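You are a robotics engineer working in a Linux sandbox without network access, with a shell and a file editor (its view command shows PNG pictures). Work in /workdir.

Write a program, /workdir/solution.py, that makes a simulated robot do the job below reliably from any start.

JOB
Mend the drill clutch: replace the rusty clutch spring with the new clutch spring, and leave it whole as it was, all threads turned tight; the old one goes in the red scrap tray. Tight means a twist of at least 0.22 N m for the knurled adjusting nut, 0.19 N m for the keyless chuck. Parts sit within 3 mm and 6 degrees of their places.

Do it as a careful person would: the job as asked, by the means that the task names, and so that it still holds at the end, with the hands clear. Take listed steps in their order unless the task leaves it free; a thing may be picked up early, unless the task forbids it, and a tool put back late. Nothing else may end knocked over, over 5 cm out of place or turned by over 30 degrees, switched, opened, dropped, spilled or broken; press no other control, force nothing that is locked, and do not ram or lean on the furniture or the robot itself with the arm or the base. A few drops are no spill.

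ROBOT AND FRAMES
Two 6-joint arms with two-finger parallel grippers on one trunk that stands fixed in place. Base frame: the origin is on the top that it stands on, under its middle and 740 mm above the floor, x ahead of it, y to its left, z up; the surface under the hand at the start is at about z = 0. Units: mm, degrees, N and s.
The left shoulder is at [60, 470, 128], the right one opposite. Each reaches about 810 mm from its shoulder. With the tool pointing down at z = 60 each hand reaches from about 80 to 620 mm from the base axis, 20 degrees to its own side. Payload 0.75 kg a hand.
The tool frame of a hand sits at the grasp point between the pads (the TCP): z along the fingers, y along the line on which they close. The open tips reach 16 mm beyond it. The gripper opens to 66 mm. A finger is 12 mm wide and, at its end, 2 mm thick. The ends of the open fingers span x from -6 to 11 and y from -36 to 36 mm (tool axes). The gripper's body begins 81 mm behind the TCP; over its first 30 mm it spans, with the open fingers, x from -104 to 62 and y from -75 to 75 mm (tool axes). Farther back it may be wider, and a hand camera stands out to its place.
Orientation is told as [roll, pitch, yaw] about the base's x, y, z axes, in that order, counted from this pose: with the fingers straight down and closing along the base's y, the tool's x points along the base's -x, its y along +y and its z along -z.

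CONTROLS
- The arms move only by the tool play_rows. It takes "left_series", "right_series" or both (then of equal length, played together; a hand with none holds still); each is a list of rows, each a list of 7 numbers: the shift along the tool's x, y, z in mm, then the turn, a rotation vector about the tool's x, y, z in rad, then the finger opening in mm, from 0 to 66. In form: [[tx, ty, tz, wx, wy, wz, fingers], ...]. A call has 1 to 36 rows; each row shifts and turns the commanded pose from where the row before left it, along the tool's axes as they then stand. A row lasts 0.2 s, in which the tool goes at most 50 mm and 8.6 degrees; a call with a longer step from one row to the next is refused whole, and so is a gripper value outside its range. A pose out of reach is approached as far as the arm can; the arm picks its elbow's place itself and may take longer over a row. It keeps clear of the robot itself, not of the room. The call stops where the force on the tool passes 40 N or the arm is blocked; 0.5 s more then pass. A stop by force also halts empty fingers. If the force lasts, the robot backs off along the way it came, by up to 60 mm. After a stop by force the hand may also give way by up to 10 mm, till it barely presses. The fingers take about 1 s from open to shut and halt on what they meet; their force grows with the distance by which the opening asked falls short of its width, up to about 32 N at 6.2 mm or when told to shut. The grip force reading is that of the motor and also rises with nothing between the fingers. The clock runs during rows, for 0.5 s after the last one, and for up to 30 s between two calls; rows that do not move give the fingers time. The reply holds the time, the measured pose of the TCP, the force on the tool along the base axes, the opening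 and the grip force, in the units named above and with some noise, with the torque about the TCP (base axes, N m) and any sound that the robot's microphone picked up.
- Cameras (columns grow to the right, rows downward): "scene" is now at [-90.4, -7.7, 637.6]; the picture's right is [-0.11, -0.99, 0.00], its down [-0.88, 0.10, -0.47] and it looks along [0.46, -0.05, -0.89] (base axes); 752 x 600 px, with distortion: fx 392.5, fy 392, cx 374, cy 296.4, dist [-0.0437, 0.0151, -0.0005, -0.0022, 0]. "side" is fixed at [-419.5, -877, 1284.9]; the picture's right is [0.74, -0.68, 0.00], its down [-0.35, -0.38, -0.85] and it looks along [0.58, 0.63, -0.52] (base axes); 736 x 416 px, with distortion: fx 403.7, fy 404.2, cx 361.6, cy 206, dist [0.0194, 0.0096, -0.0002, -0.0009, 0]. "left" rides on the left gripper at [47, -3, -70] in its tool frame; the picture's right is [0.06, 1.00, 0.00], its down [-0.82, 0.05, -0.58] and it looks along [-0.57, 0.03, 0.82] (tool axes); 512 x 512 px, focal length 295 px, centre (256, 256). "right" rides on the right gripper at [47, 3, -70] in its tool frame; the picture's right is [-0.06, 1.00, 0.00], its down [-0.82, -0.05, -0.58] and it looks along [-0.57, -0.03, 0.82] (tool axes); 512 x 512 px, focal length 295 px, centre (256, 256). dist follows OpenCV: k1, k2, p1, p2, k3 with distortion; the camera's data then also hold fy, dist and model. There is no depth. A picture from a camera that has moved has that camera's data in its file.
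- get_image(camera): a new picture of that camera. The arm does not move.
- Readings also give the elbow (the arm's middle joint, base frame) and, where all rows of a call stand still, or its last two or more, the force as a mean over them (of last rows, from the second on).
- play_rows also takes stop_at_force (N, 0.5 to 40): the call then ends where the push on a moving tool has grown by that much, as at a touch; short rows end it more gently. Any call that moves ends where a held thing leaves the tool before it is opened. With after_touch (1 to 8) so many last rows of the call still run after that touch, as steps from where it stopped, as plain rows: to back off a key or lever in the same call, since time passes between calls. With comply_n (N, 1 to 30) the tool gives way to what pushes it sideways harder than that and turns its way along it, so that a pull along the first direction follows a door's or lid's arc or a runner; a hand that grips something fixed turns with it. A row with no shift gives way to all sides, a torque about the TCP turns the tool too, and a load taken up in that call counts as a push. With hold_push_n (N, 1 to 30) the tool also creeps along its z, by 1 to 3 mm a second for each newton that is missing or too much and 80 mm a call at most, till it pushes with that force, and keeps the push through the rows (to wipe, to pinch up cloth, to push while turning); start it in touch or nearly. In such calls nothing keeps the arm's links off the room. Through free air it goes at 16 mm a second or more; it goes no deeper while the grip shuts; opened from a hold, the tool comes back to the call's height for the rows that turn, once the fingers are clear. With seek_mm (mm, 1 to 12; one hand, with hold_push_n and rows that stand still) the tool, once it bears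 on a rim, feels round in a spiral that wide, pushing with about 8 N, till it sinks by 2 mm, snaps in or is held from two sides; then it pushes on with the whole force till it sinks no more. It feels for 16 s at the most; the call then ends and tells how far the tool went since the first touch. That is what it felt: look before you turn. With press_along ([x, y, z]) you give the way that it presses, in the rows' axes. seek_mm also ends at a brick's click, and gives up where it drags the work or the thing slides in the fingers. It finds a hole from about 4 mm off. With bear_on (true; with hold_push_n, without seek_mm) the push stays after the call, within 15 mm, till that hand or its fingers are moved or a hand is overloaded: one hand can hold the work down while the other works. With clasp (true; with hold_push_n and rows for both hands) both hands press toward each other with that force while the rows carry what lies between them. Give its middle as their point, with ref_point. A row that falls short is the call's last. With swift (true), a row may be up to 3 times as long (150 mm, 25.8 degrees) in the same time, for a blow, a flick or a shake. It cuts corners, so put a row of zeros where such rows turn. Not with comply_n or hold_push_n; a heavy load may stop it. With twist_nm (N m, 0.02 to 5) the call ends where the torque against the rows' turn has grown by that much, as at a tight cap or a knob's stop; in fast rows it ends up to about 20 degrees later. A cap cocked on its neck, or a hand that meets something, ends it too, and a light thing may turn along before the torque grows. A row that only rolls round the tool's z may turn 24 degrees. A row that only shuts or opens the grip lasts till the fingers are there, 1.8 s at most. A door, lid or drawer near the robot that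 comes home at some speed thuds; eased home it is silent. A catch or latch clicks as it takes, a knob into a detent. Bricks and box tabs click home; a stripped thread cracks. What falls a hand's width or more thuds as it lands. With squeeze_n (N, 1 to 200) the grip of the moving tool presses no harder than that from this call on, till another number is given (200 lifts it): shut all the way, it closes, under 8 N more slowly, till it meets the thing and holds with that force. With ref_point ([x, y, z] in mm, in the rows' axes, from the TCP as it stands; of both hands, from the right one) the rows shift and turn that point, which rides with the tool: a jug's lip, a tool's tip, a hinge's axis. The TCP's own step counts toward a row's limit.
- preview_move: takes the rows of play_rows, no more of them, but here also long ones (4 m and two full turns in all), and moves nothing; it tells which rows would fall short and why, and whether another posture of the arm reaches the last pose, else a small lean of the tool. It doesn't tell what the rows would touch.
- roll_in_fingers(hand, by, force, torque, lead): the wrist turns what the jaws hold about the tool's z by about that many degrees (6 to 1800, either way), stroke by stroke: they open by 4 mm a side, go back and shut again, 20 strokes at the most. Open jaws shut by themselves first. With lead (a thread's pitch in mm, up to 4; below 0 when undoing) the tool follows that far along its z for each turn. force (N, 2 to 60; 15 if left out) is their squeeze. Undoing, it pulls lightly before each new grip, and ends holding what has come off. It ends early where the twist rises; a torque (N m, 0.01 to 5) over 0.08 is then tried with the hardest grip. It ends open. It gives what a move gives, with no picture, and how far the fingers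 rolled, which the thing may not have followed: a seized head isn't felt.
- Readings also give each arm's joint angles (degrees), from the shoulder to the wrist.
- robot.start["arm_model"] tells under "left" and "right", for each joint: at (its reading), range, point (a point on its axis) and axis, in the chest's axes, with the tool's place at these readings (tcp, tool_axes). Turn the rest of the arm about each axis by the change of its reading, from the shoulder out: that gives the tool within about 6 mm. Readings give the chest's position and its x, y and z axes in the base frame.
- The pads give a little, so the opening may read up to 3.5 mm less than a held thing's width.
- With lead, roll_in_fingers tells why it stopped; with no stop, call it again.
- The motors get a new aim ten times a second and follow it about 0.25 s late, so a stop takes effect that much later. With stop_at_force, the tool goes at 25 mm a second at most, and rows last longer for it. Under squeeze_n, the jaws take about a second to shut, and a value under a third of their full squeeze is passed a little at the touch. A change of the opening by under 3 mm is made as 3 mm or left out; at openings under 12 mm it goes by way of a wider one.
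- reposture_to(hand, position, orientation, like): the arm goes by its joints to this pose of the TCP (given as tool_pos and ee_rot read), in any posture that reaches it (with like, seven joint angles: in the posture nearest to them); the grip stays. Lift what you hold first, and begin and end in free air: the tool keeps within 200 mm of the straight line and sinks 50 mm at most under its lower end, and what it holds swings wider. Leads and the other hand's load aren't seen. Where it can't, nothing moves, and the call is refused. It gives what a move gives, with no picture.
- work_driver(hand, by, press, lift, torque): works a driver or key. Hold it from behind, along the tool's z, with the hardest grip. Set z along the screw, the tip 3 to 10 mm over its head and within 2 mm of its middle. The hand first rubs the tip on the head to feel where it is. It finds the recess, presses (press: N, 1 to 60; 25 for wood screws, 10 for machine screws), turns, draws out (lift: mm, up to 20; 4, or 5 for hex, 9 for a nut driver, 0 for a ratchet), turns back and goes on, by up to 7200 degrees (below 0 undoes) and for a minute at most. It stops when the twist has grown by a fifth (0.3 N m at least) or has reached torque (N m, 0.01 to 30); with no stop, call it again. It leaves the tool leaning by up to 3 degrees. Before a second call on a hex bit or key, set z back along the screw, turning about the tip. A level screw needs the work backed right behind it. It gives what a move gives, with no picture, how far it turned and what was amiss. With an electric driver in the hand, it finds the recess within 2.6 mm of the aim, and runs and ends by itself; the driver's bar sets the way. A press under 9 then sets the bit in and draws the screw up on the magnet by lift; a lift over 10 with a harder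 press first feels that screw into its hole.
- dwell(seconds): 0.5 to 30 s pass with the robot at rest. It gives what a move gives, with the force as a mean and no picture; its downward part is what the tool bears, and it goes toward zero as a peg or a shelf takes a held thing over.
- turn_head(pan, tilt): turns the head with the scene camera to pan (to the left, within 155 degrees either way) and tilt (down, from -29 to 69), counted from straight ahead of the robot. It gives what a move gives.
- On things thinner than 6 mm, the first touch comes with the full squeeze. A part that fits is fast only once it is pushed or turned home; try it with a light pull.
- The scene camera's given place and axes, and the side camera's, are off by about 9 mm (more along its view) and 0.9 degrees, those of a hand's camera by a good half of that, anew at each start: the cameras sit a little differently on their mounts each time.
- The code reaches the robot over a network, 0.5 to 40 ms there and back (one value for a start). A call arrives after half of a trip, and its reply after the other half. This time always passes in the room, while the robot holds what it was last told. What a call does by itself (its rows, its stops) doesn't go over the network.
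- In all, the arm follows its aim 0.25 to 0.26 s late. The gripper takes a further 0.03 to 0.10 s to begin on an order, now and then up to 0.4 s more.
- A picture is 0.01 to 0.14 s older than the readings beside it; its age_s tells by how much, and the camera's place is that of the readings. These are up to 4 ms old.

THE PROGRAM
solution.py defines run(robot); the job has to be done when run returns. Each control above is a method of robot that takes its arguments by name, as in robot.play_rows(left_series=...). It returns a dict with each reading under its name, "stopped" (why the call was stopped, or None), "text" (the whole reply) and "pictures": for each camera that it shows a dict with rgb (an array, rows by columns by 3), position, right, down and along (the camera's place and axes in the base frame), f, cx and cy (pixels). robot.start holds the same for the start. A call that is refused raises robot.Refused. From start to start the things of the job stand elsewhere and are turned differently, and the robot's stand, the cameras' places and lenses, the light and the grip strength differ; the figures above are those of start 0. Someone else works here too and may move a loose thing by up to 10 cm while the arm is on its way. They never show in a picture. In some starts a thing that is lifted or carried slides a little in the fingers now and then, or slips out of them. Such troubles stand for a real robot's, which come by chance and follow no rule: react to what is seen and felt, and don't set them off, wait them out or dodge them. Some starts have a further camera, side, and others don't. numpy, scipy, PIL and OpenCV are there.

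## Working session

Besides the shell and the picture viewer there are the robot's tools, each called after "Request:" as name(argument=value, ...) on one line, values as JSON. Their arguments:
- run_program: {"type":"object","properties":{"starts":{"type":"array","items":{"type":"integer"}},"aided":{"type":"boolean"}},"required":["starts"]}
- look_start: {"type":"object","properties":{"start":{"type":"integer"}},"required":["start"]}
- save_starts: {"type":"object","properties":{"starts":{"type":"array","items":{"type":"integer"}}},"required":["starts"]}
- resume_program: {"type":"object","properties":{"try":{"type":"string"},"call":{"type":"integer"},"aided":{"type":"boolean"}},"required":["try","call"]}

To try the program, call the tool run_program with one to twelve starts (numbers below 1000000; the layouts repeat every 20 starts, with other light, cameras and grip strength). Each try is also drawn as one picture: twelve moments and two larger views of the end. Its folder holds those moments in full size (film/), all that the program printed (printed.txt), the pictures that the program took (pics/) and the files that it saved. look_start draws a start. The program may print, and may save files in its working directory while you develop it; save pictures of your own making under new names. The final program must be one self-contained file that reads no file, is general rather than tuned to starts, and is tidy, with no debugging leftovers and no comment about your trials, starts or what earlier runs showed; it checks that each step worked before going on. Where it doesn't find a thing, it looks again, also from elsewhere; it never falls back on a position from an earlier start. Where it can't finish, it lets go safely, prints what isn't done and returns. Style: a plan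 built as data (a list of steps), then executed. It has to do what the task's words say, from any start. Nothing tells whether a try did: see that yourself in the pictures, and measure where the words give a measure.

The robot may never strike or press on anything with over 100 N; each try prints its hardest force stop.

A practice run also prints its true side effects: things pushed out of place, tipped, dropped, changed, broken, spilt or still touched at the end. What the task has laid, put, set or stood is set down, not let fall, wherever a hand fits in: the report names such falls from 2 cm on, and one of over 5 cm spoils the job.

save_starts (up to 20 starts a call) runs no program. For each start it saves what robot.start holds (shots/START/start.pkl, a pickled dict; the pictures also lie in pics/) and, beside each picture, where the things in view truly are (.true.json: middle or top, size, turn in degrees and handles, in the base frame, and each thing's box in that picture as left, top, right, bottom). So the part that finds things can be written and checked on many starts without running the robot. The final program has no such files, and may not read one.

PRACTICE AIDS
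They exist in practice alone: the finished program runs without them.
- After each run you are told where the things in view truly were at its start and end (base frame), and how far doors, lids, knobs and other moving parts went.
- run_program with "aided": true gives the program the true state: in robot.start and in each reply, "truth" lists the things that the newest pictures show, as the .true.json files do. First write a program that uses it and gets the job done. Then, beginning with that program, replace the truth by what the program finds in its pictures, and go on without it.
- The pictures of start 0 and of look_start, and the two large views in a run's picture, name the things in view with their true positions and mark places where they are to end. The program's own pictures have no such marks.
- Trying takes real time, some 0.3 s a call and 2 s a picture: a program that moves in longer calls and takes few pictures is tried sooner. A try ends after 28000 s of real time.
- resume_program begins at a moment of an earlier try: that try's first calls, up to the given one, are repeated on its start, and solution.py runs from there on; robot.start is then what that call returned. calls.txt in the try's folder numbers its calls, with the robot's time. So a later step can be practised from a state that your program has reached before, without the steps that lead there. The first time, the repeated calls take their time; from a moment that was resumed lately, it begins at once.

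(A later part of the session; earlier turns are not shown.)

View /tmp/a.png

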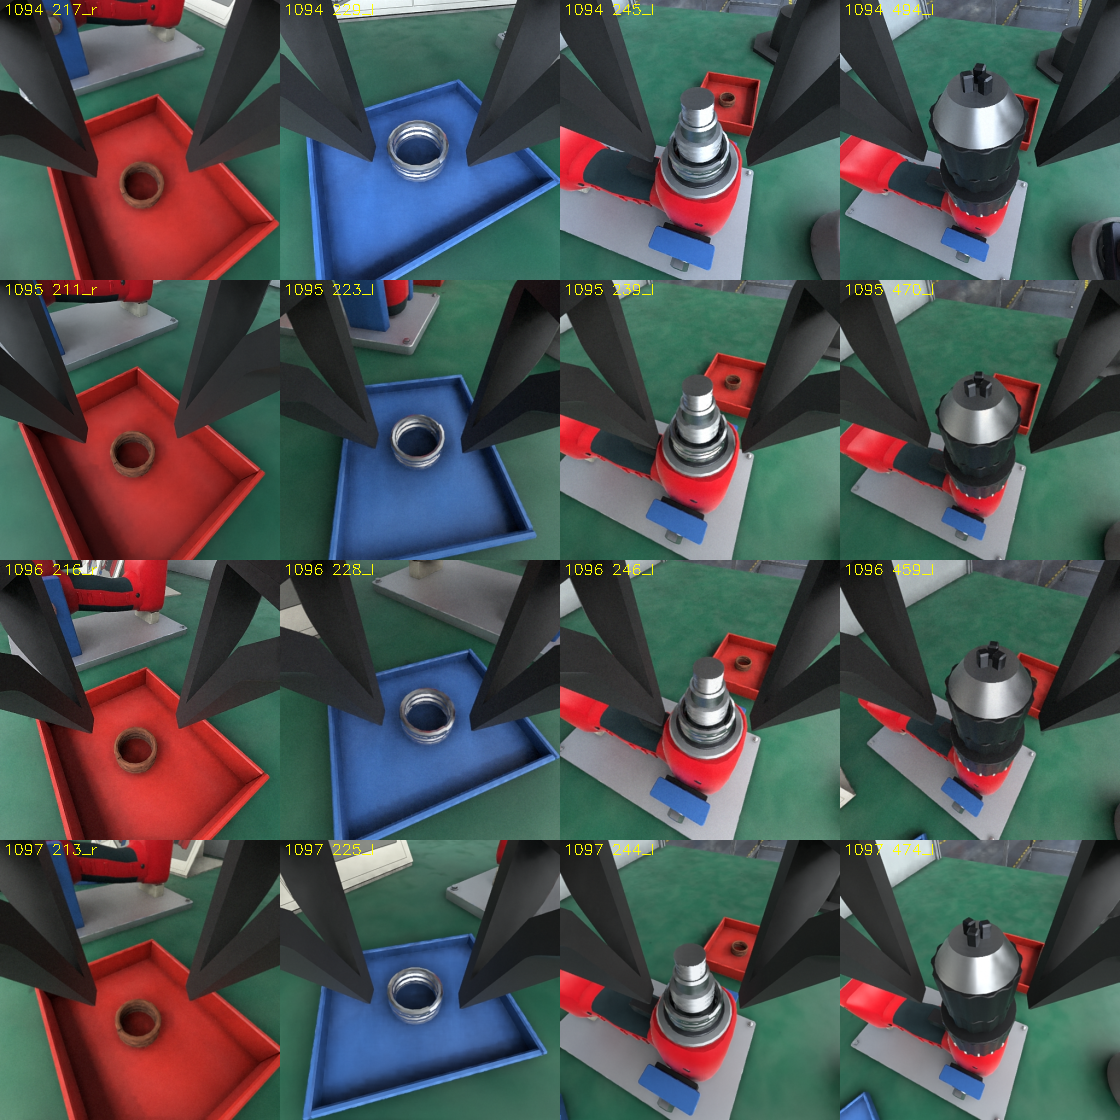

